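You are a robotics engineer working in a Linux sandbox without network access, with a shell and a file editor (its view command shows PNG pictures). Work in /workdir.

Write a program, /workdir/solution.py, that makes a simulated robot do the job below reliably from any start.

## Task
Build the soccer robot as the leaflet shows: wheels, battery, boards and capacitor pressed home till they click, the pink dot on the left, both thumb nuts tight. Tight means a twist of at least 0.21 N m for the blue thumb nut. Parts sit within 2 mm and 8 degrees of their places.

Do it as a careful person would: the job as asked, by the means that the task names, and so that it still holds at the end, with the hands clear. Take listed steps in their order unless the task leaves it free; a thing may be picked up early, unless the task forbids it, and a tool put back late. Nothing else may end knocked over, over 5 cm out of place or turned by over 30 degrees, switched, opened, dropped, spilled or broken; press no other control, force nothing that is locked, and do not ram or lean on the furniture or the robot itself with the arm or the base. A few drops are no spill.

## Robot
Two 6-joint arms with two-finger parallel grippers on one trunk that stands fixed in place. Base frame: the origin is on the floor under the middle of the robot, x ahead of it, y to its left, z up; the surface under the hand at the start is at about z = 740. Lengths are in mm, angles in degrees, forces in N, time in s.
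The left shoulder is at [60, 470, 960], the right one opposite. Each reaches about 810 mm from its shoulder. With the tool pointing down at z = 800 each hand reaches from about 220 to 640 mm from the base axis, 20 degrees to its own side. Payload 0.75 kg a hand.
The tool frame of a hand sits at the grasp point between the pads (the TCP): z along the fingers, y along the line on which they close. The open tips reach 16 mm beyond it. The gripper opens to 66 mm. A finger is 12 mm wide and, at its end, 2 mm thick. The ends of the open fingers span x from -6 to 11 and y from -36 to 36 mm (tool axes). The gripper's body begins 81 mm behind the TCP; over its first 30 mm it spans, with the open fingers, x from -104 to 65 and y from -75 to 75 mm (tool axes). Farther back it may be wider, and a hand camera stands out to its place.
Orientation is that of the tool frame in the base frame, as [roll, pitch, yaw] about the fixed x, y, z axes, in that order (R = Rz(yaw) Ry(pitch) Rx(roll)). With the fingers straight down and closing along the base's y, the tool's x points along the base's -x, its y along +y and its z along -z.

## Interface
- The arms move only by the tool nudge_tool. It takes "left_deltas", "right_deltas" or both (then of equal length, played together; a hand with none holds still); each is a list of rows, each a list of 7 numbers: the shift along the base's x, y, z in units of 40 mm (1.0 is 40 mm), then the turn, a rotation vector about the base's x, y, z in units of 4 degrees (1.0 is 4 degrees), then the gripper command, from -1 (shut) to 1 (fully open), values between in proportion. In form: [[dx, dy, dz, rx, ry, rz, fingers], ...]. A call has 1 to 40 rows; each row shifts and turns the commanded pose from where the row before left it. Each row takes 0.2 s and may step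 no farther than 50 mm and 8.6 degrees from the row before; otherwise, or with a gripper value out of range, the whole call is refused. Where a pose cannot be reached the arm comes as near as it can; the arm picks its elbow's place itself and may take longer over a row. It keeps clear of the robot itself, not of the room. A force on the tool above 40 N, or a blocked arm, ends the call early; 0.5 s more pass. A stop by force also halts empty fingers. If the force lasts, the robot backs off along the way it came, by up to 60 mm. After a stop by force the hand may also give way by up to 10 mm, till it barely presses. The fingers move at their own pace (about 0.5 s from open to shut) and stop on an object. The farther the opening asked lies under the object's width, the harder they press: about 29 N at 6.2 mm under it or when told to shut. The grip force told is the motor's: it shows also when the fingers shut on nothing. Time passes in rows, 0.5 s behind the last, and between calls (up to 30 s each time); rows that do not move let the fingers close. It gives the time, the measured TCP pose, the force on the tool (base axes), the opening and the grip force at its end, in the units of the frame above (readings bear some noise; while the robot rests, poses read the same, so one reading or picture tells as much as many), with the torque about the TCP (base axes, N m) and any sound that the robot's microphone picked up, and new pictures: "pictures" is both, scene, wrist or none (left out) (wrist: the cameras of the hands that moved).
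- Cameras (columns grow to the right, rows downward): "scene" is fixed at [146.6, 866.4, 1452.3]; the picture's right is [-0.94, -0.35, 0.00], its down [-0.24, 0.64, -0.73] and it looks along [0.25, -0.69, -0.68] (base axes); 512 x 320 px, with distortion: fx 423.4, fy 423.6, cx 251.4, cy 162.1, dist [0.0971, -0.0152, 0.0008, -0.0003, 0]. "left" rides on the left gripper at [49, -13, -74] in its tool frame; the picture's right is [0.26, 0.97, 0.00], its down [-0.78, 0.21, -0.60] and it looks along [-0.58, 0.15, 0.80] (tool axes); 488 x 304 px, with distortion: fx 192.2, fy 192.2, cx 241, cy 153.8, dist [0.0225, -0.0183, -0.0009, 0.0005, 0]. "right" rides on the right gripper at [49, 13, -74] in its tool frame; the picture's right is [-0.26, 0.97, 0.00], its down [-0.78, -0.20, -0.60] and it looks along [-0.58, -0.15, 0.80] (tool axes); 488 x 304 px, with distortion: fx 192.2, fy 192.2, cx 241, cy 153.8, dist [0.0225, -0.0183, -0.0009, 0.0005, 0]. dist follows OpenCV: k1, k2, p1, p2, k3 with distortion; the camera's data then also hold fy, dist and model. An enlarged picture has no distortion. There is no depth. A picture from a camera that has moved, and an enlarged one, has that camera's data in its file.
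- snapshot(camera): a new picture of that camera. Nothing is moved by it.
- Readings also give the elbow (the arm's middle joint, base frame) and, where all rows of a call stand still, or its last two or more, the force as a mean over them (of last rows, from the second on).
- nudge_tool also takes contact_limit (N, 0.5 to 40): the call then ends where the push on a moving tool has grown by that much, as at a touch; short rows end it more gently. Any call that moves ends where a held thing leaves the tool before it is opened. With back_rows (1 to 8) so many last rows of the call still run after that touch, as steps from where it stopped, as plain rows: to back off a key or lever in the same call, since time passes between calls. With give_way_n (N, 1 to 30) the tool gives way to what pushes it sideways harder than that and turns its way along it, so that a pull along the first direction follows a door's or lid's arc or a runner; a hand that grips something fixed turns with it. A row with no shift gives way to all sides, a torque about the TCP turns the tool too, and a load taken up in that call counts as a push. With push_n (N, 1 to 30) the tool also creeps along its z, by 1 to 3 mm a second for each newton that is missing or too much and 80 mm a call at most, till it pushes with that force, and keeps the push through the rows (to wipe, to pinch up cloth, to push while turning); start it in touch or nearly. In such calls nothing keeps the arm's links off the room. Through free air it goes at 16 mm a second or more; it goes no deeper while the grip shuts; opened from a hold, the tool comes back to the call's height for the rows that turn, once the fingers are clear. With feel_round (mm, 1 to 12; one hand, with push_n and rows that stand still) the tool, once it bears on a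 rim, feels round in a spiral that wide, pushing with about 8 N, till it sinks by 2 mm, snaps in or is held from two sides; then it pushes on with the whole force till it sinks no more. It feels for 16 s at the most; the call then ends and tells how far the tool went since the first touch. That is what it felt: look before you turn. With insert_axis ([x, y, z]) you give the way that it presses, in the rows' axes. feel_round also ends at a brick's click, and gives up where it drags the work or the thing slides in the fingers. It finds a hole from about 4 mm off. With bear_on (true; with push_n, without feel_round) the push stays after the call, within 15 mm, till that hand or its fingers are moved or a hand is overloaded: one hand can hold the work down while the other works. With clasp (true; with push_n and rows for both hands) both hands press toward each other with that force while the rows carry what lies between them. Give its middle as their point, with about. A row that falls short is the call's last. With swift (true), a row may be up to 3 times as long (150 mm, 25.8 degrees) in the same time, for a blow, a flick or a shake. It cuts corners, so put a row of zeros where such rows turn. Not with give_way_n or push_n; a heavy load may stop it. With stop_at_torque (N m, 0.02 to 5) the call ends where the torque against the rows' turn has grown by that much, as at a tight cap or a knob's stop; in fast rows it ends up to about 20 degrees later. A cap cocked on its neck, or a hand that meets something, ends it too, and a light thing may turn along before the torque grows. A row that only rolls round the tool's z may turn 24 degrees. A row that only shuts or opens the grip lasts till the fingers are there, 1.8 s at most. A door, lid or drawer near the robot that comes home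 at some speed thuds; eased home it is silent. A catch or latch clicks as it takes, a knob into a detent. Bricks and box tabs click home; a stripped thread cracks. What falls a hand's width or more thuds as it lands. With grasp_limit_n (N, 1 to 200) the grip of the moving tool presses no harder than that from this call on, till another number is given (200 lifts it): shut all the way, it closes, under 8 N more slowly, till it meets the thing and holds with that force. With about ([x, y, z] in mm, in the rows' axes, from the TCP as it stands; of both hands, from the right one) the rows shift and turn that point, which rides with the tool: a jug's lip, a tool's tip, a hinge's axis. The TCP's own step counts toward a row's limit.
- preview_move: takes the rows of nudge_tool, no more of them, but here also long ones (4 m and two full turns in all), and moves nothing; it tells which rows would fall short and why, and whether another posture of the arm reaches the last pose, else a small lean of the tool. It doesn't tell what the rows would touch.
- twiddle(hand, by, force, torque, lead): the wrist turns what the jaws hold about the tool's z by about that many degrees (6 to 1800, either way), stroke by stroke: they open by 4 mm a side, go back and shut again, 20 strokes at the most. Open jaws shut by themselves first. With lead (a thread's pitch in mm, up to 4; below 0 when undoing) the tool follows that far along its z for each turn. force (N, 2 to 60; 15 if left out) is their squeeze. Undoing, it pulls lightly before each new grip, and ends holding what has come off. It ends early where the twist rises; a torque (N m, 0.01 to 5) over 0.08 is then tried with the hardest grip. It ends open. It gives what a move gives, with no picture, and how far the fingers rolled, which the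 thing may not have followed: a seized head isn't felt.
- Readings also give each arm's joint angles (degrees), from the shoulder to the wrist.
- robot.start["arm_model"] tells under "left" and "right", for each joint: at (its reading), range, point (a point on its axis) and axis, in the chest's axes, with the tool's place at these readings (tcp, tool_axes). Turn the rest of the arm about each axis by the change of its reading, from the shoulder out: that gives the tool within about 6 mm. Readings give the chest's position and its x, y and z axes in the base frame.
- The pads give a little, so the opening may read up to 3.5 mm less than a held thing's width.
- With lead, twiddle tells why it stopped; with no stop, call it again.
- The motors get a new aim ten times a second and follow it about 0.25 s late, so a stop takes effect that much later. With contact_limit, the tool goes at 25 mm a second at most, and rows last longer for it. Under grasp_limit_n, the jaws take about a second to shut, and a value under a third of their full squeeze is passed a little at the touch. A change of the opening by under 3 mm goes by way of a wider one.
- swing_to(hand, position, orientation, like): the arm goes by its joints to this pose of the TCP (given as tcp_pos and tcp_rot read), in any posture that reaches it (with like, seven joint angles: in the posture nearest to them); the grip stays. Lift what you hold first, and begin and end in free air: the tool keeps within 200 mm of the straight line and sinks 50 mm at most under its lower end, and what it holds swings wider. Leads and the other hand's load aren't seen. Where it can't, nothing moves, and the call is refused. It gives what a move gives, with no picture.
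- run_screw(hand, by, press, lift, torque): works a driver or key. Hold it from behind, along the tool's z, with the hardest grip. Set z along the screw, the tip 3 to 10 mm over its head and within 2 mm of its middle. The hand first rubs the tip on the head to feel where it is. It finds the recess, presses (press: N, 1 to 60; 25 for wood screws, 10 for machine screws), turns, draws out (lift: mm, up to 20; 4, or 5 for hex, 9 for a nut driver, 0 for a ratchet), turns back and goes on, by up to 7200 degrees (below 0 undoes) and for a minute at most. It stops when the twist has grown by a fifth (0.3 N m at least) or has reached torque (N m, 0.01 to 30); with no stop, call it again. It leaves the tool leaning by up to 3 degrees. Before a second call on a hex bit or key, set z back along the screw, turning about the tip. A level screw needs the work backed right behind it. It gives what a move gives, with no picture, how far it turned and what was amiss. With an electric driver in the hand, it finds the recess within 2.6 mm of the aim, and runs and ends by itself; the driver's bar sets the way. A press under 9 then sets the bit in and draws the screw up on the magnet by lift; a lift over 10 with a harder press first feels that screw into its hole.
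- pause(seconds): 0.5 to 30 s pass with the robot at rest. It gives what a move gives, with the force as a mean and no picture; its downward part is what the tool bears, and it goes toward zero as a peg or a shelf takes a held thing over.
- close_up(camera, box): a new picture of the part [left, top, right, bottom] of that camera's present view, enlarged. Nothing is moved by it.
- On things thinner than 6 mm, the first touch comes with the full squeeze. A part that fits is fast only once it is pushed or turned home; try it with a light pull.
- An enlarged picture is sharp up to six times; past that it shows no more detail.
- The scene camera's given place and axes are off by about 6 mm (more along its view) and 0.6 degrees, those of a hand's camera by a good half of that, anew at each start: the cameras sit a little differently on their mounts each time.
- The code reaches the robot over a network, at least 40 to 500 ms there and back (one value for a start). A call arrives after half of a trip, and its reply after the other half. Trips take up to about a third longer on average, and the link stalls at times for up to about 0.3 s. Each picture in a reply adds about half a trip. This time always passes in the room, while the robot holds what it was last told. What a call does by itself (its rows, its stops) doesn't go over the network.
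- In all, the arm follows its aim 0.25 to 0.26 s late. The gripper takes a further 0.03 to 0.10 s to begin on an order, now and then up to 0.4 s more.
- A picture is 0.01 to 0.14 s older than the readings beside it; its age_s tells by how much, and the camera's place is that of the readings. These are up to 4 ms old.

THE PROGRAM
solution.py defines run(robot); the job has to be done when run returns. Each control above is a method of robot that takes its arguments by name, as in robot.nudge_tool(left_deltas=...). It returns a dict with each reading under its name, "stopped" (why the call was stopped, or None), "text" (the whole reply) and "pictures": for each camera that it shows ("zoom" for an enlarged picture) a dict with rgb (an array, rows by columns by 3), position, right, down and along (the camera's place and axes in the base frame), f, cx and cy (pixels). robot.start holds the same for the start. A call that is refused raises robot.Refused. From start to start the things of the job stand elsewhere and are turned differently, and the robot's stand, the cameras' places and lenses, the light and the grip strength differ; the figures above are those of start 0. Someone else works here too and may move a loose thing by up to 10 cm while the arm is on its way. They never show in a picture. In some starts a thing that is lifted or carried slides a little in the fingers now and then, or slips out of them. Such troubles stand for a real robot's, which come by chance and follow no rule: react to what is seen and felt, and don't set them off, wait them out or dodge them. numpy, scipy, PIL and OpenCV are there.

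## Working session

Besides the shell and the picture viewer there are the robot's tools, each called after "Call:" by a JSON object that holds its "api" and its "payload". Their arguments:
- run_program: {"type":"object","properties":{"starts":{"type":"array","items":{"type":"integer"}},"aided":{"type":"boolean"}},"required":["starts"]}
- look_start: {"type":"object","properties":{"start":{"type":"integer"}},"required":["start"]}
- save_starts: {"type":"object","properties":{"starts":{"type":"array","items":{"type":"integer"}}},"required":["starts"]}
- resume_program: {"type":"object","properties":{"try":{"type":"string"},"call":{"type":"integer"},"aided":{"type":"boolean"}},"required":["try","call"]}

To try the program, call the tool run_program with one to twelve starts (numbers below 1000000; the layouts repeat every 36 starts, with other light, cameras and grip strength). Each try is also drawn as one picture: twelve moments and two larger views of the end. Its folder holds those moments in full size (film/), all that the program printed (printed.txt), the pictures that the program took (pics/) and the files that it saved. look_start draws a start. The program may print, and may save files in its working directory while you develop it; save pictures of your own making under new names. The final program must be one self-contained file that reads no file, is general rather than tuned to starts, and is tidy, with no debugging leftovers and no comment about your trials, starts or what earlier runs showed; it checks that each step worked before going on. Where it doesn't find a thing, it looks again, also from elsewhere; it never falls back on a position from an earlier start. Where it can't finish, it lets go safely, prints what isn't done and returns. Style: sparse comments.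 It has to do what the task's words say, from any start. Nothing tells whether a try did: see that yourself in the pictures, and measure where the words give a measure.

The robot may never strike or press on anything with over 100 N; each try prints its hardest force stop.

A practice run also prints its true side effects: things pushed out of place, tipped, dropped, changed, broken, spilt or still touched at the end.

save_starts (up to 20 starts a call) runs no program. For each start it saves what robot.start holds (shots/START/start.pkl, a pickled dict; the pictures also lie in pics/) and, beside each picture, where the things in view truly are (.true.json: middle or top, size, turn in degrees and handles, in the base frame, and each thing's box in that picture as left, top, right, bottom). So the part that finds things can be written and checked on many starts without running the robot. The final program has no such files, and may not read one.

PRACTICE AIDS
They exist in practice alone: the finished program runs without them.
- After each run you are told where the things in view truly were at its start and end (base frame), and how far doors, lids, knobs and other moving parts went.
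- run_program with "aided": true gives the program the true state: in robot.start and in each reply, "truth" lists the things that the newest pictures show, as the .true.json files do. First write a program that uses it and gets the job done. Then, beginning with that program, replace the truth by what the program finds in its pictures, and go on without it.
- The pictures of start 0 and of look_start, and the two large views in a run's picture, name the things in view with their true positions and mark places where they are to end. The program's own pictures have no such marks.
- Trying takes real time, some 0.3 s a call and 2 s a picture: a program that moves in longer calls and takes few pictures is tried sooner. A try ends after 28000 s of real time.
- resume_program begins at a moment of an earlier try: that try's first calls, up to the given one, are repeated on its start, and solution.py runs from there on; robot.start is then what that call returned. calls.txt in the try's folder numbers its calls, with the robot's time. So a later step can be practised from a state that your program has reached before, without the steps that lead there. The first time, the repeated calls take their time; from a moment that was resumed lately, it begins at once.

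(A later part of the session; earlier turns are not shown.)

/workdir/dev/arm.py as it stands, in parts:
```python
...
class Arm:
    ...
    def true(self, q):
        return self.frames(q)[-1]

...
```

```bash
cd /workdir; cat dev/parts.py; cat dev/arm.py; cat dev/tools.py; cat py
```

```text
# ---------------------------------------------------------------- the parts, each in a frame of its own (mm)

TABLE = 740.
PLATE = 34.5
CRADLES = (45, -45, 125, -125)
RODS = ((5, 66), (5, -66))
ROD_TOP = 95.
DECK_TOP = 30.5
SOCKETS = {'red': (50, 26, 20.3), 'blue': (50, -28, 14.3), 'capacitor': (-44, 26, 8.3)}


def polygon(r, n, phase=0.):
    a = np.radians(np.arange(n) * 360 / n + phase)
    return np.c_[r * np.cos(a), r * np.sin(a)]


def wall(s, a, b, at, thick, height, T=EYE):
    """A black wall from x=a to b with its inner face at y=at and a lead-in along its top."""
    section = ((at, 0), (at + thick, 0), (at + thick, height), (at + 0.75 * thick, height), (at, height - 1.9))
    s.hull([(x, y, z) for x in (a, b) for y, z in section], 'black', T)


def chassis_shape():
    s = Shape()
    half = [(-73, 50), (-20.3, 86.9), (0, 90), (18, 88), (34, 83), (83, 34), (88, 18)]
    s.prism(half + [(90, 0)] + [(x, -y) for x, y in half], -4, 0, 'plate', edges=False)
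    for a in CRADLES:
        T = spin(Z, a - 90)
        s.box(-8, 8, 29.2, 80.6, 0, 0.5, 'mat', T)
        wall(s, -7, 7, 29.2, -2.6, 17.5, T)
        for k in (1, -1):
            for u in (36.5, 73.5):
                wall(s, u - 3.4, u + 3.4, k * 13.1, k * 2.6, 17.4, spin(Z, a))
            wall(s, k * 5.2, k * 12.8, 80.6, 2.6, 15.2, T)
    wall(s, -15.9, 15.9, 27.7, -2.6, 8.7, spin(Z, 90))
    for k in (1, -1):
        wall(s, -35.8, -27.7, k * 13.35, k * 2.6, 8.5)
        wall(s, -68.3, -60.2, k * 13.35, k * 2.6, 8.5)
        wall(s, k * 4.6, k * 15.9, 68.3, 2.6, 8.7, spin(Z, 90))
    for x, y in RODS:
        s.prism(polygon(6.95, 6), 0, 26.5, 'brass', pose((x, y, 0)))
        s.cyl(3, 26.5, ROD_TOP - 1.5, 'steel', pose((x, y, 0)), 's')
    s.prism(polygon(5.15, 6), 0, 26.5, 'brass', pose((70, 0, 0)))
    return s.done()


def deck_shape():
    s = Shape()
    a = np.linspace(-1, 1, 41) * np.arccos(-66 / 82)
    rim = np.c_[82 * np.cos(a), 82 * np.sin(a)]
    s.prism(rim, -4, 0, 'green', edges=False)
    s.segs += [np.c_[rim[[i - 1, i]], [0, 0]] for i in range(len(rim))]
    pocket = pose((5, 0, 0))
    wall(s, -19, 19, 35.3, 2.7, 11, pocket)
    for k in (1, -1):
        s.dot(3.4, 5, 66 * k, 0, 'hole')
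        wall(s, k * 6.5, k * 19, -35.3, -2.7, 11, pocket)
        for j in (1, -1):
            wall(s, j * 15.1, j * 35.3, 16.3, 2.7, 11, pocket @ spin(Z, 90 * k))
    s.box(-2, 12, -45, -40.2, 0, 9.9, 'yellow')
    for x, y, half in SOCKETS.values():
        T = spin(Z, -90, (x, y, 0))
        wall(s, -half - 2.6, half + 2.6, 3.3, 2.6, 8.7, T)
        for k in (1, -1):
            wall(s, k * 3.2, k * (half + 2.6), -3.3, -2.6, 8.7, T)
            wall(s, -3.3, 3.3, k * half, k * 2.6, 8.7, pose((x, y, 0)))
    s.box(-54, -30, -36.2, -11.8, 0, 2, 'steel', edges=False)
    for k in range(-3, 4):
        s.box(-54, -30, -24.85 + 3.8 * k, -23.15 + 3.8 * k, 2, 16, 'steel', edges=abs(k) == 3)
    for x, y, a, b in ((69, 14, 3, 6), (70, -12, 4, 4), (31, 59, 5, 3), (-25.5, 51.5, 4.5, 4.5), (-27.8, 4.5, 6, 3.5),
                       (-29, -51, 3, 5), (30, -58, 4, 4)):
        s.box(x - a, x + a, y - b, y + b, 0, 1.2, 'mat')
    return s.done()


def fingers_shape(width):
    s = Shape()
    for k in (1, -1):
        def half(points):
            return [(x, k * (width / 2 + y), z) for x, y, z in points]
        s.hull(half([(x, y, 15.6) for x in (-1.05, 8.75) for y in (-0.08, 1.94)] +
                    [(-20, 4.92, -42), (21.1, 4.92, -42), (-20, 24.7, -42), (21.1, 24.7, -42)]), 'finger')
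        s.cyl(9.5, 5.5, 27, 'finger', spin(X, -90 * k, (21.2, k * width / 2, -56.7)), '')
        s.hull(half([(x, y, z) for x, z in ((-20, -42), (21.1, -42), (-27, -62), (26, -50), (-22, -85), (26, -85))
                     for y in (5.5, 27)]), 'finger', edges=False)
    return s.done()


SHAPES = {'chassis': chassis_shape(), 'deck': deck_shape()}


# ---------------------------------------------------------------- one arm

# Spread of the small shifts (mm) and turns (degrees) by which each joint and the camera may differ from the readings.
ERRORS = np.array([[.5, .5, .5, .1, .1, .7], [.5, .5, .5, .1, .7, .1], [.7, .7, .7, .1, .7, .1], [.7, .7, .7, .15, .15, 3],
                   [.7, 1.5, .7, .25, 3, .15], [.7, .7, .5, .25, .25, 3], [.3, .3, .3, .35, .35, .35]])
STIFFNESS = np.array([2., 4.6, 4., .5, 1., .2])


class Arm:
    """Moves one arm to true poses, allowing for its errors and for the friction in its joints."""

    def __init__(self, robot, side):
        self.robot, self.side = robot, side
        self.errors = np.zeros((7, 6))
        self.trim = np.zeros((2, 6))
        self.grip, self.held, self.q = 1., None, None
        self.take(robot.start)
        self.cmd = self.q.copy()
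        pic = robot.start['pictures'][side]
        self.lens = pic['f'], pic['cx'], pic['cy']
        given = View(pic).read
        self.nominal = pose((48.55, -13 if side == 'left' else 13, -74.25), self.read[:3, :3].T @ given[:3, :3])
        self.shift = (self.read @ self.nominal - given)[:3, 3]
        self.mount = self.nominal

    def take(self, reply):
        side = self.side
        self.reply = reply
        self.read = pose(reply[side + '_tcp_pos'], Rot.from_euler('xyz', reply[side + '_tcp_rot'], degrees=True).as_matrix())
        joints = np.delete(reply[side + '_joint angles'], 2) * SIGNS[side]
        q = ik(side, self.read, joints)
        self.q = q if np.abs(q - joints).max() < 1.5 else joints
        self.width = float(reply[side + '_grip_width'])
        self.force = np.array(reply[side + '_force'], float)

    def frames(self, q):
        """The frame before each joint and, last, the true pose of the tool."""
        out = [pose(SHOULDER[self.side])]
        for a, axis, link, e in zip(q, AXES, LINKS, self.errors):
            out.append(out[-1] @ pose(e[:3], turn(e[3:])) @ spin(axis, a) @ pose(link))
        return out

    def true(self, q):
        return self.frames(q)[-1]

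    @property
    def T(self):
        return self.true(self.q)

    @property
    def camera(self):
        """The camera's pose in the tool frame."""
        return pose(self.errors[6, :3], turn(self.errors[6, 3:])) @ self.mount

    @property
    def offsets(self):
        return (self.errors[:6, 3:] * AXES).sum(1)

    def aim(self, G, near=None):
        """The joint readings at which the tool truly is at G."""
        q = ik(self.side, G, near) - self.offsets
        if np.isnan(q).any():
            return q
        for _ in range(3):
            T, J = self.true(q), jacobian(self.side, q + self.offsets)
            miss = np.r_[G[:3, 3] - T[:3, 3], rotvec(G[:3, :3] @ T[:3, :3].T)]
            q = q + np.linalg.solve(J.T @ J + 0.003 * np.eye(6), J.T @ miss)
        return q

    def band(self, q):
        """How far the command has to lead each joint to move it down (first row) or up."""
        points, _, T = chain(self.side, q)
        out = np.linalg.norm((np.vstack([points[2:4], T[:3, 3]]) - points[0])[:, :2], axis=1)
        load = out @ (0.3, 0.4, 0.3) / 400
        bias = np.array([0.07, -1.35 * load, -0.36, -0.08, -0.1, 0.17])
        half = np.array([0.08, 0.5 + 0.47 * load, 0.3, 0.06, 0.08, 0.15])
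        return np.array([bias - half, bias + half]) + self.trim

    def swing(self, q):
        T = fk(self.side, q)
        self.take(self.robot.swing_to(hand=self.side, position=T[:3, 3].tolist(),
                                      orientation=Rot.from_matrix(T[:3, :3]).as_euler('xyz', degrees=True).tolist(),
                                      like=np.insert(q * SIGNS[self.side], 2, 0).tolist()))
        self.cmd = q if not self.reply['stopped'] else self.q
        return self.reply

    def send(self, commands, **options):
        """Run rows through these joint commands."""
        rows, last = [], fk(self.side, self.cmd)
        for c in commands:
            T = fk(self.side, c)
            step = np.r_[(T[:3, 3] - last[:3, 3]) / 40, rotvec(T[:3, :3] @ last[:3, :3].T) / 4]
            n = max(1, int(np.ceil(max(np.linalg.norm(step[:3]) / 1.2, np.linalg.norm(step[3:]) / 2.1))))
            rows += [[*map(float, step / n), float(self.grip)]] * n
            last = T
        for k in range(0, len(rows), 40):
            self.take(self.robot.nudge_tool(**{self.side + '_deltas': rows[k:k + 40]}, **options))
            if self.reply['stopped']:
                self.cmd = self.q
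                return self.reply
        self.cmd = np.array(commands[-1])
        return self.reply

    def follow(self, path, rest=1, **options):
        """Lead the joints through these readings."""
        commands, q, lead = [], self.q, self.cmd - self.q
        for goal in path:
            low, high = self.band(goal)
            fresh = np.clip(lead + 15 * (goal - q), low, high)
            if np.abs(fresh - lead).max() > 0.7 and len(path) > 1:
                commands.append(q + fresh)
            commands.append(goal + fresh)
            moved, q, lead = goal - q, goal, fresh
        self.send(commands + commands[-1:] * rest, **options)
        return moved

    def line(self, G, pace=15., free=True, **options):
        """Move the tool straight to G, by about pace mm a row. In free air, learn from where it ends."""
        T, start = self.T, self.q
        shift, twist = G[:3, 3] - T[:3, 3], rotvec(G[:3, :3] @ T[:3, :3].T)
        n = max(1, int(np.ceil(max(np.linalg.norm(shift), 4 * np.linalg.norm(twist)) / pace)))
        path = [self.q]
        for s in np.arange(1, n + 1) / n:
            path.append(self.aim(pose(T[:3, 3] + s * shift, turn(s * twist) @ T[:3, :3]), path[-1]))
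        if np.isnan(path).any():
            raise Trouble('a straight move leaves the reach of the arm')
        moved = self.follow(path[1:], **options)
        if free and not self.reply['stopped']:
            miss = path[-1] - self.q
            sure = (np.abs(self.q - start) > 0.25) & (np.abs(moved) > 0.07) & (np.abs(miss) < 0.8)
            self.trim[(moved > 0).astype(int), np.arange(6)] += 0.3 * miss * sure
        return self.reply

    def fingers(self, width):
        self.grip = float(np.clip(width / 33 - 1, -1, 1))
        return self.send([self.cmd] * 2)

    def view(self, pic):
        view = View(pic)
        view.arm, view.width = self, self.width
        view.q = ik(self.side, pose(self.shift) @ view.read @ inv(self.nominal), self.q)
        if not np.abs(view.q - self.q).max() < 3:
            view.q = self.q
        return self.place(view)

    def place(self, view):
        view.tool = self.true(view.q)
        view.T = view.tool @ self.camera
        return view

    def zoom(self, box):
        return self.view(self.robot.close_up(camera=self.side, box=[float(b) for b in box])['pictures']['zoom'])

    def look(self, points):
        """An enlarged picture that takes in these points."""
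        f, *c = self.lens
        p = apply(inv(self.T @ self.camera), points)
        uv = np.clip(p[:, :2] / np.maximum(p[:, 2:], 20) * f + c, 0, (487, 303))
        half = np.array([1.6, 1]) * np.clip((np.ptp(uv, axis=0) / (3.2, 2)).max() + 2, 26, 151)
        mid = np.clip((uv.min(0) + uv.max(0)) / 2, half, (487, 303) - half)
        return self.zoom(np.r_[mid - half, mid + half])


def skew(v):
    return np.cross(np.eye(3), v)


def calibrate(arms, sights, chassis, guess):
    """Fit the arms' errors and the chassis's pose to all sights of the chassis; gives that pose."""
    mid = SHAPES['chassis'].mid
    prior = 1 / np.r_[np.tile(ERRORS.ravel(), len(arms)), 60, 60, 20, .03, .03, 30] ** 2
    for _ in range(3):
        centre = apply(chassis, mid)
        x = np.r_[np.ravel([a.errors for a in arms]), centre - apply(guess, mid), rotvec(chassis[:3, :3] @ guess[:3, :3].T)]
        H, g = np.diag(prior), -prior * x
        for arm, q, seen, cov in sights:
            frames = arm.frames(q)
            camera = frames[-1] @ arm.camera
            T = camera @ seen
            miss = np.r_[apply(T, mid) - centre, rotvec(T[:3, :3] @ chassis[:3, :3].T)]
            moves = [np.block([[F[:3, :3], np.radians(skew(F[:3, 3] - centre)) @ F[:3, :3]], [np.zeros((3, 3)), F[:3, :3]]])
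                     for F in frames]
            J = np.zeros((6, len(x)))
            k = 42 * arms.index(arm)
            J[:, k:k + 42], J[:, -6:] = np.hstack(moves), -np.eye(6)
            W = np.linalg.inv(3 * cov + moves[-1] @ np.diag(np.repeat([.2, .08], 3) ** 2) @ moves[-1].T)
            W = W / (1 + miss @ W @ miss / 40 * (_ > 0))
            H, g = H + J.T @ W @ J, g - J.T @ W @ miss
        step = np.linalg.solve(H, g)
        for k, arm in enumerate(arms):
            arm.errors += step[42 * k:42 * k + 42].reshape(7, 6)
        chassis = nudged(chassis, step[-6:], centre)
    return chassis
import pickle, glob, sys, time, json
for f in ('kin', 'vis', 'parts', 'arm'):
    exec(compile(open(f'/workdir/dev/{f}.py').read(), f'/workdir/dev/{f}.py', 'exec'))
np.set_printoptions(precision=2, suppress=True, linewidth=200)

def overlay(view, things, k=2, others=(), text=''):
    im = cv2.resize(view.rgb[..., ::-1], None, fx=k, fy=k, interpolation=cv2.INTER_CUBIC)
    im = (255 * (im / 255.) ** 0.7).astype(np.uint8)
    for i, (shape, T) in enumerate(things):
        e = Edges(view, shape, T, list(others) + things[:i] + things[i + 1:], gap=3, most=3000)
        if not len(e.P): continue
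        _, uv, _, off, q = e.search(T, 2., 1.)
        for p, o, qq in zip(uv, off, q):
            x, y = ((p + .5) * k - .5).round().astype(int)
            im[y:y + 1 + (k > 1), x:x + 1 + (k > 1)] = (0, 255, 0) if qq > .25 and abs(o) < 1.3 else (0, 0, 255)
    cv2.putText(im, text, (3, 13), 0, 0.45, (0, 255, 255), 1)
    return im

def sheet(ims, cols, out='/workdir/v/m.png'):
    h = max(i.shape[0] for i in ims); w = max(i.shape[1] for i in ims)
    M = np.zeros(((len(ims) + cols - 1) // cols * h, cols * w, 3), np.uint8)
    for k, i in enumerate(ims): M[k // cols * h:k // cols * h + i.shape[0], k % cols * w:k % cols * w + i.shape[1]] = i
    cv2.imwrite(out, M)

def loadpic(path):
    d = json.load(open(path[:-4] + '.json')); d['rgb'] = cv2.imread(path)[..., ::-1].copy()
    return d

def bundle(build, P, free, items, iters=6, reach=4., prior=1.0, slack=(30, 30, 30, 10, 10, 10), verbose=True):
    """items: [view, T, others]; refines P[free] and each T."""
    P0 = dict(P)
    for it in range(iters):
        r = max(2., reach / 1.4 ** it)
        shape = build(P)
        var = [build({**P, k: P[k] + 0.02}) for k in free]
        n = len(free); m = len(items)
        H = np.zeros((n + 6 * m,) * 2); g = np.zeros(n + 6 * m)
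        H[:n, :n] += np.eye(n) / prior ** 2; g[:n] -= np.array([P[k] - P0[k] for k in free]) / prior ** 2
        tot = hit = 0
        for i, item in enumerate(items):
            view, T, others = item[:3]
            e = Edges(view, shape, T, others, gap=3, most=2000)
            W, uv, across, off, q = e.search(T, r, 1.)
            eye = apply(inv(T), view.T[:3, 3])
            Jp = np.array([((view.project(apply(T, s.outline(eye, 1, e.counts)[0][e.index])) - uv) * across).sum(1) / 0.02 for s in var]).reshape(n, -1).T
            Jp[np.abs(Jp) > 60] = 0
            J = np.c_[Jp, edge_rows(view, W, across, apply(T, shape.mid))]
            w = e.weight * q / (1 + (off / (0.5 * r)) ** 2) ** 2
            idx = np.r_[np.arange(n), n + 6 * i + np.arange(6)]
            H[np.ix_(idx, idx)] += J.T @ (J * w[:, None]); g[idx] += J.T @ (w * off)
            H[np.ix_(idx[n:], idx[n:])] += np.diag(1 / np.square(np.array(item[3] if len(item) > 3 else slack, float)))
            tot += e.weight.sum(); hit += (e.weight * (q > .25) * (np.abs(off) < 1.3)).sum()
        d = np.linalg.solve(H, g) * 1.3
        for k, v in zip(free, d): P[k] = P[k] + v
        for i, item in enumerate(items): item[1] = nudged(item[1], d[n + 6 * i:n + 6 * i + 6], apply(item[1], shape.mid))
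    if verbose: print('share %.3f' % (hit / tot), ' '.join(f'{k}={P[k]:.2f}' for k in free))
    return P

def arms0():
    class R: start = pickle.load(open('/workdir/shots/0/start.pkl', 'rb'))
    E, C = pickle.load(open('/workdir/v/arms0.pkl', 'rb')); A = {}
    for s in E: A[s] = Arm(R, s); A[s].errors, A[s].mount = E[s]
    return A, C
def calview(arm, pic, j5=0):
    v = View(pic); v.q = ik(arm.side, pose(arm.shift) @ v.read @ inv(arm.nominal), np.array([0, 0, 0, j5, 0, 0.])); return arm.place(v)
#!/bin/bash
export OMP_NUM_THREADS=1 OPENBLAS_NUM_THREADS=1; exec python3 "$@"
```

```bash
cd /workdir; cat dev/m_parts.py; cat dev/arm0.py; cat dev/lay.py; cat dev/t5.py; cat dev/mont.py; ls runs; ls runs/007_start0 runs/007_start0/pics | head -80
```

```text
exec(open('/workdir/dev/tools.py').read())
A, C = arms0()
def o(P): return type('p', (), P)
def motor(P):
    s = Shape(); p = o(P)
    s.cyl(p.r0, 0, p.z1, 'black'); s.cyl(p.r1, p.z1, p.z2, 'steel', edges='s'); s.cyl(p.r1 + .05, p.z2, p.z3, 'yellow'); s.cyl(p.r1, p.z3, p.z4, 'steel', edges='s')
    s.cyl(p.r2, p.z4, p.z5, 'steel', edges='ts'); s.cyl(p.rb, p.z5, p.z6, 'brass'); s.cyl(p.rs, p.z6, p.z7, 'steel', edges='s')
    return s.done()
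def wheel(P):
    s = Shape(); p = o(P)
    s.cyl(p.r, p.z0, p.z1, 'yellow', edges='s'); s.cyl(p.r2, p.z1, p.z2, 'yellow', edges='t')
    for k in range(16): s.cyl(p.rr, -p.t, p.t, 'black', spin(Z, 22.5 * k) @ spin(X, 90, (p.rc, 0, p.zc)))
    s.dot(p.rh, 0, 0, p.z2, 'hole')
    return s.done()
def solenoid(P):
    s = Shape(); p = o(P)
    s.box(-p.a, p.a, -p.b, p.b, 0, p.h, 'steel'); s.box(p.x0, p.x1, -p.w, p.w, p.z0, p.z1, 'red'); s.cyl(p.r, p.x1, -p.a, 'steel', spin(Y, 90, (0, 0, p.zc)), 's')
    return s.done()
def nut(P):
    s = Shape(); p = o(P)
    s.cyl(p.r, p.z0, p.h, 'blue'); s.cyl(p.r0, 0, p.z0, 'blue'); s.dot(p.rh, 0, 0, p.h, 'hole')
    return s.done()
def spacer(P):
    s = Shape(); p = o(P)
    s.cyl(p.r, 0, p.h, 'white'); s.dot(p.rh, 0, 0, p.h, 'hole')
    return s.done()
def bar(P):
    s = Shape(); p = o(P)
    s.box(-p.a, p.a, -p.b, p.b, 0, p.h, 'black')
    for y, r, m in ((p.d, p.r1, 'pink'), (0, p.r2, 'yellow'), (-p.d, p.r1, 'lime')): s.dot(r, 0, y, p.h, m)
    return s.done()
def board(m):
    def f(P):
        s = Shape(); p = o(P)
        s.box(p.x0, p.x1, -p.w, p.w, p.z0, p.h, m); s.box(-3, 3, -p.pw, p.pw, 0, p.z0, 'black'); s.box(-p.kx, -3, -p.kw, p.kw, 0, p.kh, 'black')
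        if m == 'red':
            for k in (-1.5, -.5, .5, 1.5): s.box(-p.cx, p.x0, k * p.cp - p.cw, k * p.cp + p.cw, p.c0, p.c1, 'black')
            s.box(-p.sx, p.x0, -p.sw, p.sw, p.s0, p.s1, 'steel')
        else:
            s.box(-p.cx, p.x0, p.cp - p.cw, p.cp + p.cw, p.c0, p.c1, 'black'); s.box(-p.sx, p.x0, p.sp - p.sw, p.sp + p.sw, p.s0, p.s1, 'steel')
        return s.done()
    return f
def battery(P):
    s = Shape(); p = o(P)
    s.box(-p.a, p.a, -p.b, p.b, 0, p.h, 'orange'); s.box(-p.tw, p.tw, -p.t, -p.b, p.t0, p.t1, 'yellow')
    return s.done()
def capacitor(P):
    s = Shape(); p = o(P)
    s.cyl(p.r, p.z0, p.h, 'black'); s.dot(p.rt, 0, 0, p.h, 'grey'); s.box(-3, 3, -p.pw, p.pw, 0, p.z0, 'black'); s.box(-p.kx, -3, -p.kw, p.kw, 0, p.kh, 'black')
    return s.done()
JOBS = dict(
 motor=(motor, dict(r0=12.4, z1=4, r1=12.2, z2=11, z3=23, z4=31, r2=12.5, z5=51, rb=3.5, z6=56, rs=2, z7=66), (2, 5), 'left', (402, 493, 0), [0]),
 wheel=(wheel, dict(r=24.5, z0=4, z1=12, r2=23, z2=14, rr=8, t=1.3, rc=20, zc=8, rh=2.3), (7, 10), 'left', (334, 429, 0), [0, 7, 14]),
 solenoid=(solenoid, dict(a=20, b=13, h=24, x0=-34, x1=-31, w=26, z0=3, z1=21, r=2.5, zc=12), (12, 15), 'left', (542, 188, 0), [-38]),
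 nut=(nut, dict(r=14.5, z0=3, h=14, r0=8, rh=3.2), (17, 20), 'left', None, [0]),
 spacer=(spacer, dict(r=9, h=40, rh=3.5), (24, 26), 'right', (312, -97, 0), [0]),
 bar=(bar, dict(a=22, b=82, h=8, d=32, r1=12.5, r2=15), (29, 31), 'right', (312, -214, 12), [-1]),
 red=(board('red'), dict(x0=-.8, x1=.8, w=24, z0=10, h=48, pw=20, kx=5, kw=2.8, kh=9, cx=3, cp=11, cw=4.5, c0=27, c1=37, sx=3, sw=16, s0=16, s1=21), (34, 36), 'right', (395, -153, 4), [0]),
 blue=(board('blue'), dict(x0=-.8, x1=.8, w=18, z0=10, h=48, pw=14, kx=5, kw=2.8, kh=9, cx=2.5, cp=7, cw=7, c0=21, c1=35, sx=3.5, sp=-10, sw=6, s0=19, s1=37), (39, 41), 'right', (395, -229, 4), [0]),
 battery=(battery, dict(a=16, b=35, h=26, tw=6, t=40, t0=2, t1=9), (44, 46), 'right', (592, -372, 0), [4, 184]),
 capacitor=(capacitor, dict(r=11, z0=10, h=45, rt=8.5, pw=8, kx=5, kw=2.8, kh=9), (49, 51), 'right', None, range(0, 360, 30)))
ims = []
for name in sys.argv[1:] or JOBS:
    build, P, ns, side, at, yaws = JOBS[name]
    V = [calview(A[side], loadpic(f'runs/007_start0/pics/{n:03d}_zoom.png'), 60 * (n == ns[1] and n > 4)) for n in ns]
    if at is None:
        u, z = {'nut': ((488 - 335, 308 - 108), 14), 'capacitor': ((488 - 310, 308 - 172), 45)}[name]
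        r = V[0].rays(np.array([u], float))[0]; e = V[0].T[:3, 3]; at = (*(e + r * (740 + z - e[2]) / r[2])[:2], 0)
    z0 = 740.3 + at[2]; sl = (6, 6, .4, .1, .1, 8)
    best = max((fit(V, build(P), spin(Z, y, (at[0], at[1], z0)), slack=sl, reach=4) for y in yaws), key=lambda r: r[1])
    T = best[0]; free = list(P); P0 = dict(P); n = len(free); sh = [np.zeros(6), np.zeros(6)]; Ts = [T, T]
    for it in range(8):
        r = max(2., 9 / 1.35 ** it); shape = build(P); var = [build({**P, k: P[k] + .02}) for k in free]
        H = np.diag(np.r_[[1 / 2.] * n, 1e-3, 1e-3, 30, 1e3, 1e3, 1e-2, [8] * 3, [200] * 3, [8] * 3, [200] * 3]); g = np.zeros(n + 18)
        g[:n] = -np.array([P[k] - P0[k] for k in free]) / 2.; g[n + 2] = -30 * (T[2, 3] - z0); g[n + 6:] = -np.diag(H)[n + 6:] * np.ravel(sh)
        c = apply(T, shape.mid); hit = tot = 0
        for i, view in enumerate(V):
            t = nudged(T, sh[i], c); e = Edges(view, shape, t, gap=3, most=2000); W, uv, across, off, q = e.search(t, r, 1.)
            eye = apply(inv(t), view.T[:3, 3])
            Jp = np.array([((view.project(apply(t, s.outline(eye, 1, e.counts)[0][e.index])) - uv) * across).sum(1) / .02 for s in var]).T; Jp[np.abs(Jp) > 60] = 0
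            Jt = edge_rows(view, W, across, c); J = np.c_[Jp, Jt, Jt * (i == 0), Jt * (i == 1)]
            w = e.weight * q / (1 + (off / (.5 * r)) ** 2) ** 2 / 2
            H += J.T @ (J * w[:, None]); g += J.T @ (w * off); tot += e.weight.sum(); hit += (e.weight * (q > .25) * (np.abs(off) < 1.3)).sum()
        d = np.linalg.solve(H, g)
        for k, v in zip(free, d): P[k] += v
        T = nudged(T, d[n:n + 6], c); sh = [sh[0] + d[n + 6:n + 12], sh[1] + d[n + 12:]]
    print(name, '%.2f' % (hit / tot), T[:3, 3], rotvec(T)[2].round(1), ' '.join(f'{k}={P[k]:.2f}' for k in free), sh[0][:3] - sh[1][:3])
    for i, v in enumerate(V):
        t = nudged(T, sh[i], c); im = overlay(v, [(build(P), t)], 1)[::-1, ::-1]; u = (v.size - v.project(apply(t, shape.mid))).astype(int)
        x0 = np.clip(u[0] - 160, 0, 168); ims.append(im[:, x0:x0 + 320])
sheet(ims, 6)
import pickle
def rd(r, side):
    return pose(r[side + '_tcp_pos'], Rot.from_euler('xyz', r[side + '_tcp_rot'], degrees=True).as_matrix())
class Arm:
    def __init__(s, robot, side):
        s.robot, s.side, s.grip = robot, side, 1.
        s.read(robot.start); s.cmd = s.T.copy()
        s.cam = inv(s.T) @ View(robot.start['pictures'][side]).read
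        s.trim = np.zeros((2, 6))
    def read(s, r):
        s.T = rd(r, s.side); s.q = ik(s.side, s.T); s.r = r
    def swing(s, T):
        r = s.robot.swing_to(hand=s.side, position=T[:3, 3].tolist(), orientation=Rot.from_matrix(T[:3, :3]).as_euler('xyz', degrees=True).tolist())
        s.cmd = T; s.read(r)
    def send(s, poses, **kw):
        rows = []
        for T in poses:
            rows.append([*map(float, np.r_[(T[:3, 3] - s.cmd[:3, 3]) / 40, rotvec(T[:3, :3] @ s.cmd[:3, :3].T) / 4]), s.grip]); s.cmd = T
        r = s.robot.nudge_tool(**{s.side + '_deltas': rows}, **kw); s.read(r); return r
    def lead(s, q):
        pts, ax, T = chain(s.side, q)
        out = lambda p: np.hypot(*(p - SHOULDER[s.side])[:2])
        load = (0.3 * out(pts[2]) + 0.4 * out(pts[3]) + 0.3 * out(T[:3, 3])) / 400
        bias = np.array([0, -1.35 * load, -0.38, 0, 0, 0]); band = np.array([.12, .5 + .45 * load, .3, .12, .22, .15])
        return np.array([bias - band, bias + band])
    def settle(s, goal, mode, n=5):
        errs = []
        for it in range(n):
            e = goal - s.q
            tol = np.array([.03, .03, .05, .1, .08, .15])
            lead = s.lead(goal) + s.trim
            go = np.abs(e) > tol; up = (e > 0).astype(int)
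            qc = np.where(go, goal + lead[up, np.arange(6)], s.q + lead.mean(0))
            T = fk(s.side, qc)
            if mode == 'swing': s.swing(T)
            elif mode == 'detour': s.send([fk(s.side, qc + (lead.mean(0) - lead[up, np.arange(6)]) * go + [0, 0, 0, 0, 0, 0]), T, T])
            else: s.send([T, T])
            s.trim[up, np.arange(6)] += 0.7 * go * (goal - s.q)
            G = fk(s.side, goal)
            errs.append((np.linalg.norm(G[:3, 3] - s.T[:3, 3]), np.linalg.norm(rotvec(G[:3, :3] @ s.T[:3, :3].T))))
        return errs
    def zoom(s, P, half):
        v = View(dict(rgb=np.zeros((304, 488, 3), 'u1'), f=192.2, cx=241, cy=153.8, position=Z, right=X, down=Y, along=Z), s.T @ s.cam)
        u = v.project(P); h = max(25, half * v.f / apply(inv(v.T), P)[2])
        return s.robot.close_up(camera=s.side, box=[float(max(0, u[0] - 1.6 * h)), float(max(0, u[1] - h)), float(min(488, u[0] + 1.6 * h)), float(min(304, u[1] + h))])['pictures']['zoom']
    def view_pose(s, c, yaw, tilt, roll, d, uv=(241, 55)):
        dd = np.asarray(c) - SHOULDER[s.side]
        R = turn(Z * (np.degrees(np.arctan2(dd[1], dd[0])) + yaw)) @ turn(-Y * tilt) @ DOWN @ turn(Z * roll)
        ray = s.cam[:3, :3] @ unit([(uv[0] - 241) / 192.2, (uv[1] - 153.8) / 192.2, 1])
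        return pose(c - R @ (ray * d + s.cam[:3, 3]) + 10 * Z, R)
import json, numpy as np
def layout(s):
    seen = {}
    for k in ('scene', 'left', 'right'):
        d = json.load(open(f'/workdir/shots/{s}/pics/000_{k}.true.json'))
        for t in (d if isinstance(d, list) else d['things']): seen[t['name'], tuple(t['centre'])] = t
    return list(seen.values())
if __name__ == '__main__':
    for s in range(20):
        L = layout(s)
        red = [t for t in L if 'red' in t['name']]
        o = np.array(red[0]['centre'][:2]) - (394, -153) if red else np.zeros(2)
        short = lambda n: {'gear motor': 'M', 'kicker solenoid': 'K', 'green circuit deck': 'D', 'black marker bar': 'bar', 'white spacer': 'S', 'yellow robot wheel': 'W', 'orange battery': 'B'}.get(n, n.split()[-1])
        print(s, o, ' '.join(f"{short(t['name'])}({t['centre'][0]-o[0]:.0f},{t['centre'][1]-o[1]:.0f}" + (f",y{t['yaw']:.0f}" if short(t['name']) in ('D', 'bar', 'B', 'K') else '') + (f",T{t['tilt']}" if t['tilt'] > 3 else '') + ')' for t in L if 'board' not in t['name']))
def run(robot):
    log = []; f = open('log.txt', 'w')
    try:
        go(robot, log, f)
    finally:
        f.close(); pickle.dump(log, open('log.pkl', 'wb'))
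def go(robot, log, f):
    L = Arm(robot, 'left'); L.grip = -1.
    rng = np.random.default_rng(0)
    B = pose([470, 130, 900], turn(Z * -40) @ turn(Y * -20) @ DOWN)
    def do(tag, rows, extra=None, **kw):
        r = L.send(rows, **kw); log.append((tag, L.cmd, L.T, np.r_[r['left_force'], r['left_ft_torque']], r['clock'], extra)); return r
    L.swing(B)
    q0 = L.q + L.lead(L.q).mean(0)
    for mode in ('plain', 'wig'):
        for k in range(25):
            T = fk('left', q0 + rng.normal(size=6) * [.04, .15, .08, .05, .08, .05])
            do('A' + mode, ([T @ spin(Z, 1.5)] if mode == 'wig' else []) + [T] * 4)
    for mode in ('plain', 'wig'):
        for size in (1.5, 5, 15):
            for k in range(14):
                G = nudged(L.T, rng.normal(size=6) * size / 1.7 * np.array([1, 1, 1, .3, .3, .3]), L.T[:3, 3])
                if np.linalg.norm(G[:3, 3] - B[:3, 3]) > 30 or np.linalg.norm(rotvec(G[:3, :3] @ B[:3, :3].T)) > 8: G = nudged(L.T, np.r_[unit(B[:3, 3] - L.T[:3, 3]) * size, unit(rotvec(B[:3, :3] @ L.T[:3, :3].T)) * size * .3], L.T[:3, 3])
                g = ik('left', G); q = L.q
                qc = g + L.lead(g)[(g > q).astype(int), np.arange(6)]
                c0 = ik('left', L.cmd)
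                T = fk('left', qc)
                do('B' + mode, [fk('left', (c0 + qc) / 2), T] + ([T @ spin(Z, 1.5 * np.sign(q - g)[5])] if mode == 'wig' else []) + [T] * 3, (size, q, g))
    B = pose([420, 190, 780], turn(Z * -70) @ turn(Y * -20) @ DOWN)
    c = np.array([450, 40, 780.])
    L.swing(pose([0, 0, 100]) @ B)
    for kw in (dict(contact_limit=8), dict(push_n=12), dict(push_n=25), dict(push_n=12, insert_axis=[0, 0, -1]), dict(push_n=20, insert_axis=[0, 0, -1], feel_round=3)):
        L.swing(pose([0, 0, 30]) @ B); L.swing(B)
        try:
            t = L.r['clock']
            if 'push_n' in kw: L.send([pose([0, 0, -12]) @ B] * 2)
            r = L.send([pose([0, 0, -k * 10]) @ B for k in range(1, 5)] if 'contact_limit' in kw else [L.cmd] * 5, **kw)
            sh = lambda r: (r['clock'] - t, r['left_tcp_pos'], r['left_tcp_rot'], r['left_force'], r['stopped'])
            print(kw, L.cmd[:3, 3], sh(r), r['text'].split('\n')[:2], file=f)
            r = L.send([L.cmd] * 3); print('   ', sh(r), file=f)
            r = L.send([pose([0, 0, 40]) @ L.cmd] * 3); print('   ', sh(r), file=f)
        except robot.Refused as e: print(kw, 'refused', e, file=f)
import sys, cv2, numpy as np, glob
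def mont(files, cols, out, scale=1, rot=False):
    ims=[]
    for f in files:
        im=cv2.imread(f)
        if rot: im=im[::-1,::-1].copy()
        if scale!=1: im=cv2.resize(im,None,fx=scale,fy=scale,interpolation=cv2.INTER_CUBIC if scale>1 else cv2.INTER_AREA)
        cv2.putText(im,f.split('/')[-1][:-4],(3,13),0,0.45,(0,255,255),1)
        ims.append(im)
    h=max(i.shape[0] for i in ims); w=max(i.shape[1] for i in ims)
    rows=(len(ims)+cols-1)//cols
    M=np.zeros((rows*h,cols*w,3),np.uint8)
    for k,i in enumerate(ims): M[k//cols*h:k//cols*h+i.shape[0],k%cols*w:k%cols*w+i.shape[1]]=i
    cv2.imwrite(out,M)
if __name__=='__main__':
    a=sys.argv
    mont(a[4:],int(a[1]),'/workdir/v/m.png',float(a[2]),a[3]=='r')
002_start1
003_start0
004_start0
005_start0
006_start0
007_start0
008_start0
008_start13
009_start0
009_start1
009_start2
009_start3
010_start1
011_start0
012_start0
013_start0
014_start0
runs/007_start0:
calls.txt
film
film.png
pics
printed.txt
solution.py

runs/007_start0/pics:
000_left.json
000_left.png
000_right.json
000_right.png
000_scene.json
000_scene.png
002_zoom.json
002_zoom.png
005_zoom.json
005_zoom.png
007_zoom.json
007_zoom.png
010_zoom.json
010_zoom.png
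012_zoom.json
012_zoom.png
015_zoom.json
015_zoom.png
017_zoom.json
017_zoom.png
020_zoom.json
020_zoom.png
024_zoom.json
024_zoom.png
026_zoom.json
026_zoom.png
029_zoom.json
029_zoom.png
031_zoom.json
031_zoom.png
034_zoom.json
034_zoom.png
036_zoom.json
036_zoom.png
039_zoom.json
039_zoom.png
041_zoom.json
041_zoom.png
044_zoom.json
044_zoom.png
046_zoom.json
046_zoom.png
049_zoom.json
049_zoom.png
051_zoom.json
051_zoom.png
```

View /workdir/start0/pics/000_scene.png

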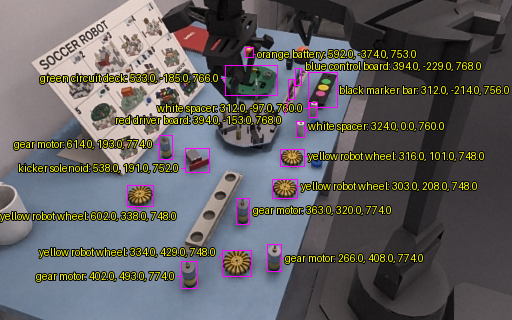

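```bash
cd /workdir; ./py dev/lay.py; ./py dev/mont.py 4 0.75 r runs/007_start0/pics/{002,005,007,010,012,015,017,020,024,026,034,036,039,041,049,051}_zoom.png
```

```text
0 [0. 0.] M(363,320) M(266,408) M(402,493) M(614,193) K(538,191,y-128) D(533,-185,y-90) bar(312,-214,y-91) S(324,0) S(312,-97) W(316,101) W(303,208) W(334,429) W(602,338) B(592,-374,y-86)
1 [50.  0.] M(455,156) M(282,356) M(516,224) M(282,168) K(668,388,y66) D(512,-245,y93,T9) bar(315,-215,y-90) S(264,232) S(322,-331) W(351,188) W(352,278) W(350,398) W(577,330) B(503,-407,y-152)
2 [   0. -100.] M(518,262) M(595,244) M(274,204) M(274,-60) K(619,492,y-87) D(533,-185,y-90) bar(314,-215,y-91) S(331,-69) S(584,37) W(363,209) W(313,290) W(343,381) W(597,359) B(555,-339,y28)
3 [50.  0.] M(269,413) M(246,338) M(582,25) M(620,337) K(518,257,y-9) D(525,-198,y21) bar(307,-212,y-92) S(562,194) S(260,180) W(340,211) W(342,327) W(355,439) W(563,418) B(538,-419,y34)
4 [0. 0.] M(516,333) M(698,276) M(514,493) K(423,172,y118) D(499,-188,y-177) bar(310,-218,y-87) S(290,72) S(525,173) W(289,202) W(350,288) W(309,364) W(356,497) B(546,-372,y118) capacitor(368,-281)
5 [100.  50.] M(596,270) M(491,348) M(378,369) M(265,164) K(584,127,y-6) D(533,-185,y-90) bar(308,-212,y-92) S(487,166) S(348,-69) W(322,205) W(297,351) W(315,478) W(513,418) B(541,-369,y-88)
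6 [100.   0.] M(275,383) M(541,508) M(248,275) M(589,397) K(525,252,y-97) D(553,-219,y-163) bar(315,-215,y-90) S(331,-85) S(436,-86) W(283,198) W(341,287) W(398,533) W(502,367) B(608,-433,y84)
7 [50.  0.] M(270,156) M(497,389,T90) M(655,266) M(542,208) K(600,105,y56) D(568,-177,y176,T10) bar(315,-215,y-90) S(526,364) S(304,13) W(354,186) W(321,319) W(356,479) W(542,295) B(516,-321,y11)
8 [   0. -150.] M(401,464) M(625,419) M(580,36) M(290,-14) K(336,495,y112) D(532,-147,y-176,T12) bar(307,-213,y-95) S(333,433) S(305,37) W(286,245) W(377,278) W(272,354) W(535,384) B(589,-309,y-91)
9 [ 0. 50.] M(482,158) M(487,388) M(583,90) M(573,-37) K(565,-94,y86) D(534,-234,y-77,T9) bar(315,-215,y-90) S(374,336) S(377,-82) W(293,164) W(294,304) W(310,441) W(683,322) B(581,-400,y-144)
10 [  0. -50.] M(309,462) M(687,414) M(628,32) M(484,438) K(594,189,y61) D(549,-156,y-93) bar(315,-215,y-90) S(492,251) S(513,159) W(318,229) W(308,313) W(304,391) W(584,390) B(615,-334,y173)
11 [  0. -50.] M(500,477) M(430,405) M(292,224) M(585,103) K(566,177,y-104) D(533,-185,y-90) bar(305,-212,y-95) S(517,285) S(359,-85) W(371,192) W(311,330) W(359,491) W(628,383) B(541,-422,y33)
12 [0. 0.] M(486,526) M(294,177) M(604,316) M(388,447) K(515,205,y-57) D(561,-172,y-8,T11) bar(315,-215,y-90) S(518,305) S(349,169) W(360,104) W(285,341) W(279,476) W(560,430) B(515,-313,y59)
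13 [ 0. 50.] M(306,144) M(386,463) M(624,410) M(612,63) K(514,224,y-91) D(533,-185,y-90) bar(308,-212,y-87) S(329,64) S(431,-81) W(274,217) W(355,241) W(325,347) W(559,394) B(538,-401,y-166)
14 [  0. -50.] M(367,417) M(458,528) M(539,196) M(611,220) K(578,74,y-80) D(533,-185,y-90) bar(315,-215,y-90) S(333,-20) S(428,-82) W(348,190) W(296,284) W(298,398) W(599,349) B(566,-366,y-36)
15 [ 50. -50.] M(493,323) M(374,490) M(615,338) M(292,259) K(611,236,y41) D(495,-149,y91,T11) bar(307,-215,y-89) S(287,-79) S(323,14) W(368,181) W(312,352) W(307,469) W(681,412) B(556,-330,y-146) capacitor(447,-319,T90)
16 [50. 50.] M(576,40) M(305,87) M(408,161) M(426,-114) K(589,228,y150) D(539,-156,y83) bar(309,-213,y-84) S(507,187) S(435,-326) W(328,220) W(291,362) W(372,353) W(612,398) B(568,-354,y-115)
17 [  50. -100.] M(516,333) M(325,68) M(565,214) M(287,125) K(591,-14,y-14) D(533,-185,y-90) bar(310,-215,y-86) S(266,205) S(350,-78) W(366,215) W(314,361) W(336,484) B(519,-382,y130) capacitor(395,-291)
18 [ 0. 50.] M(294,160) M(492,263) M(630,166) M(502,452) K(620,81,y113) D(521,-166,y-156) bar(309,-213,y-93) S(319,454) S(364,-233) W(378,148) W(340,246) W(306,349) W(569,364) B(538,-396,y172)
19 [   0. -150.] M(291,402) M(369,196) M(327,-64) M(478,498) K(605,50,y81) D(566,-194,y-91) bar(315,-215,y-90) S(628,108) S(281,-90) W(280,132) W(302,259) W(371,421) W(557,345) B(570,-419,y-165)
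```

View /workdir/v/m.png

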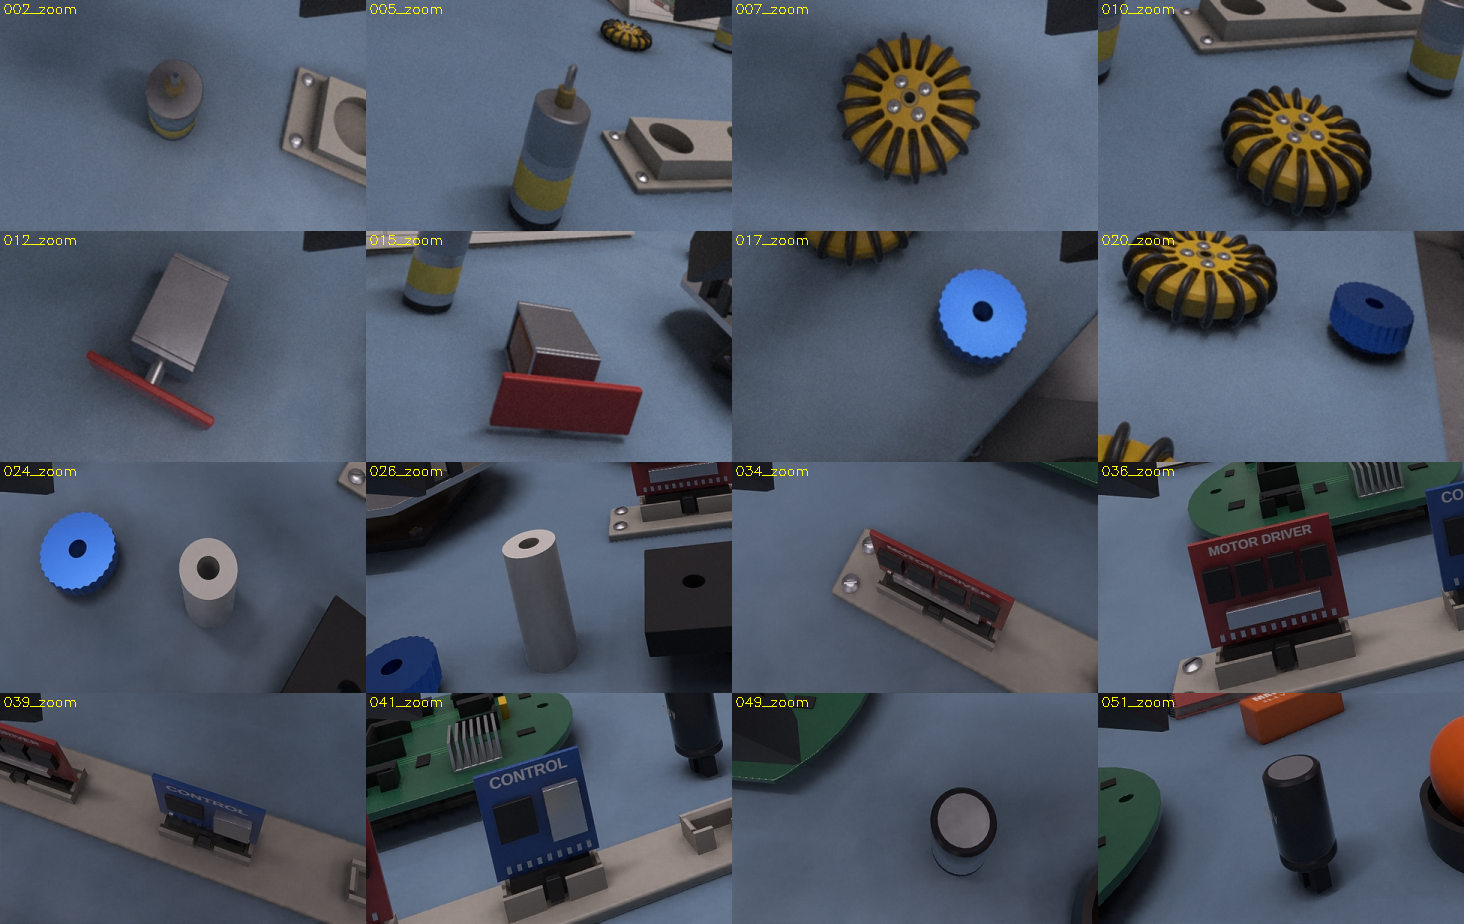

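```bash
cd /workdir; cat > dev/x.py <<'E'
import cv2, numpy as np
def crop(n, x, y, w, h, k=3):
    im = cv2.imread(f'runs/007_start0/pics/{n:03d}_zoom.png')[::-1, ::-1][y:y+h, x:x+w]
    im = cv2.resize(im, None, fx=k, fy=k, interpolation=cv2.INTER_CUBIC)
    return (255 * (im / 255.) ** 0.5).astype(np.uint8)
cv2.imwrite('v/m.png', np.hstack([crop(20, 290, 40, 150, 200, 2.5), crop(51, 200, 75, 140, 200, 2.5), crop(41, 330, 0, 150, 200, 2.5)[:, :]]))
E
./py dev/x.py; ./py - <<'E'
import json
d=json.load(open('/workdir/shots/15/pics/000_right.true.json'))
for t in (d if isinstance(d,list) else d['things']): print(t)
E
```

```text
{'name': 'gear motor', 'centre': [543.0, 273.0, 774.0], 'size': [25.0, 25.0, 68.0], 'yaw': 148.0, 'tilt': 0, 'foot_top_z': [740.0, 808.0], 'box': [414, 122, 443, 136]}
{'name': 'gear motor', 'centre': [424.0, 440.0, 774.0], 'size': [25.0, 25.0, 68.0], 'yaw': -80.0, 'tilt': 0, 'foot_top_z': [740.0, 808.0]}
{'name': 'gear motor', 'centre': [665.0, 288.0, 774.0], 'size': [25.0, 25.0, 68.0], 'yaw': -68.0, 'tilt': 0, 'foot_top_z': [740.0, 808.0]}
{'name': 'gear motor', 'centre': [342.0, 209.0, 774.0], 'size': [25.0, 25.0, 68.0], 'yaw': 152.0, 'tilt': 0, 'foot_top_z': [740.0, 808.0], 'box': [399, 29, 438, 50]}
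{'name': 'kicker solenoid', 'centre': [661.0, 186.0, 752.0], 'size': [52.0, 52.0, 24.0], 'yaw': 41.0, 'tilt': 0, 'foot_top_z': [740.0, 764.0]}
{'name': 'green circuit deck', 'centre': [545.0, -199.0, 766.0], 'size': [164.0, 148.0, 20.0], 'yaw': 91.0, 'tilt': 11, 'foot_top_z': [740.0, 792.0], 'box': [190, 149, 252, 197]}
{'name': 'black marker bar', 'centre': [357.0, -265.0, 756.0], 'size': [164.0, 44.0, 8.0], 'yaw': -89.0, 'tilt': 0, 'foot_top_z': [752.0, 760.0], 'box': [124, 94, 203, 134]}
{'name': 'white spacer', 'centre': [337.0, -129.0, 760.0], 'size': [18.0, 18.0, 40.0], 'yaw': 141.0, 'tilt': 0, 'foot_top_z': [740.0, 780.0], 'box': [214, 82, 225, 98]}
{'name': 'white spacer', 'centre': [373.0, -36.0, 760.0], 'size': [18.0, 18.0, 40.0], 'yaw': 173.0, 'tilt': 0, 'foot_top_z': [740.0, 780.0], 'box': [265, 86, 277, 103]}
{'name': 'yellow robot wheel', 'centre': [418.0, 131.0, 748.0], 'size': [56.0, 56.0, 16.0], 'yaw': 69.0, 'tilt': 0, 'foot_top_z': [740.0, 756.0], 'box': [343, 77, 374, 106]}
{'name': 'yellow robot wheel', 'centre': [362.0, 302.0, 748.0], 'size': [56.0, 56.0, 16.0], 'yaw': -147.0, 'tilt': 0, 'foot_top_z': [740.0, 756.0], 'box': [445, 14, 486, 54]}
{'name': 'yellow robot wheel', 'centre': [357.0, 419.0, 748.0], 'size': [56.0, 56.0, 16.0], 'yaw': -22.0, 'tilt': 0, 'foot_top_z': [740.0, 756.0]}
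{'name': 'yellow robot wheel', 'centre': [731.0, 362.0, 748.0], 'size': [56.0, 56.0, 16.0], 'yaw': -165.0, 'tilt': 0, 'foot_top_z': [740.0, 756.0]}
{'name': 'orange battery', 'centre': [606.0, -380.0, 753.0], 'size': [75.0, 32.0, 26.0], 'yaw': -146.0, 'tilt': 0, 'foot_top_z': [740.0, 766.0]}
{'name': 'red driver board', 'centre': [444.0, -203.0, 768.0], 'size': [48.0, 8.0, 48.0], 'yaw': -90.0, 'tilt': 0, 'foot_top_z': [744.0, 792.0], 'box': [193, 137, 216, 154]}
{'name': 'black capacitor', 'centre': [497.0, -369.0, 751.0], 'size': [22.0, 22.0, 45.0], 'yaw': -97.0, 'tilt': 90, 'foot_top_z': [735.0, 767.0]}
```

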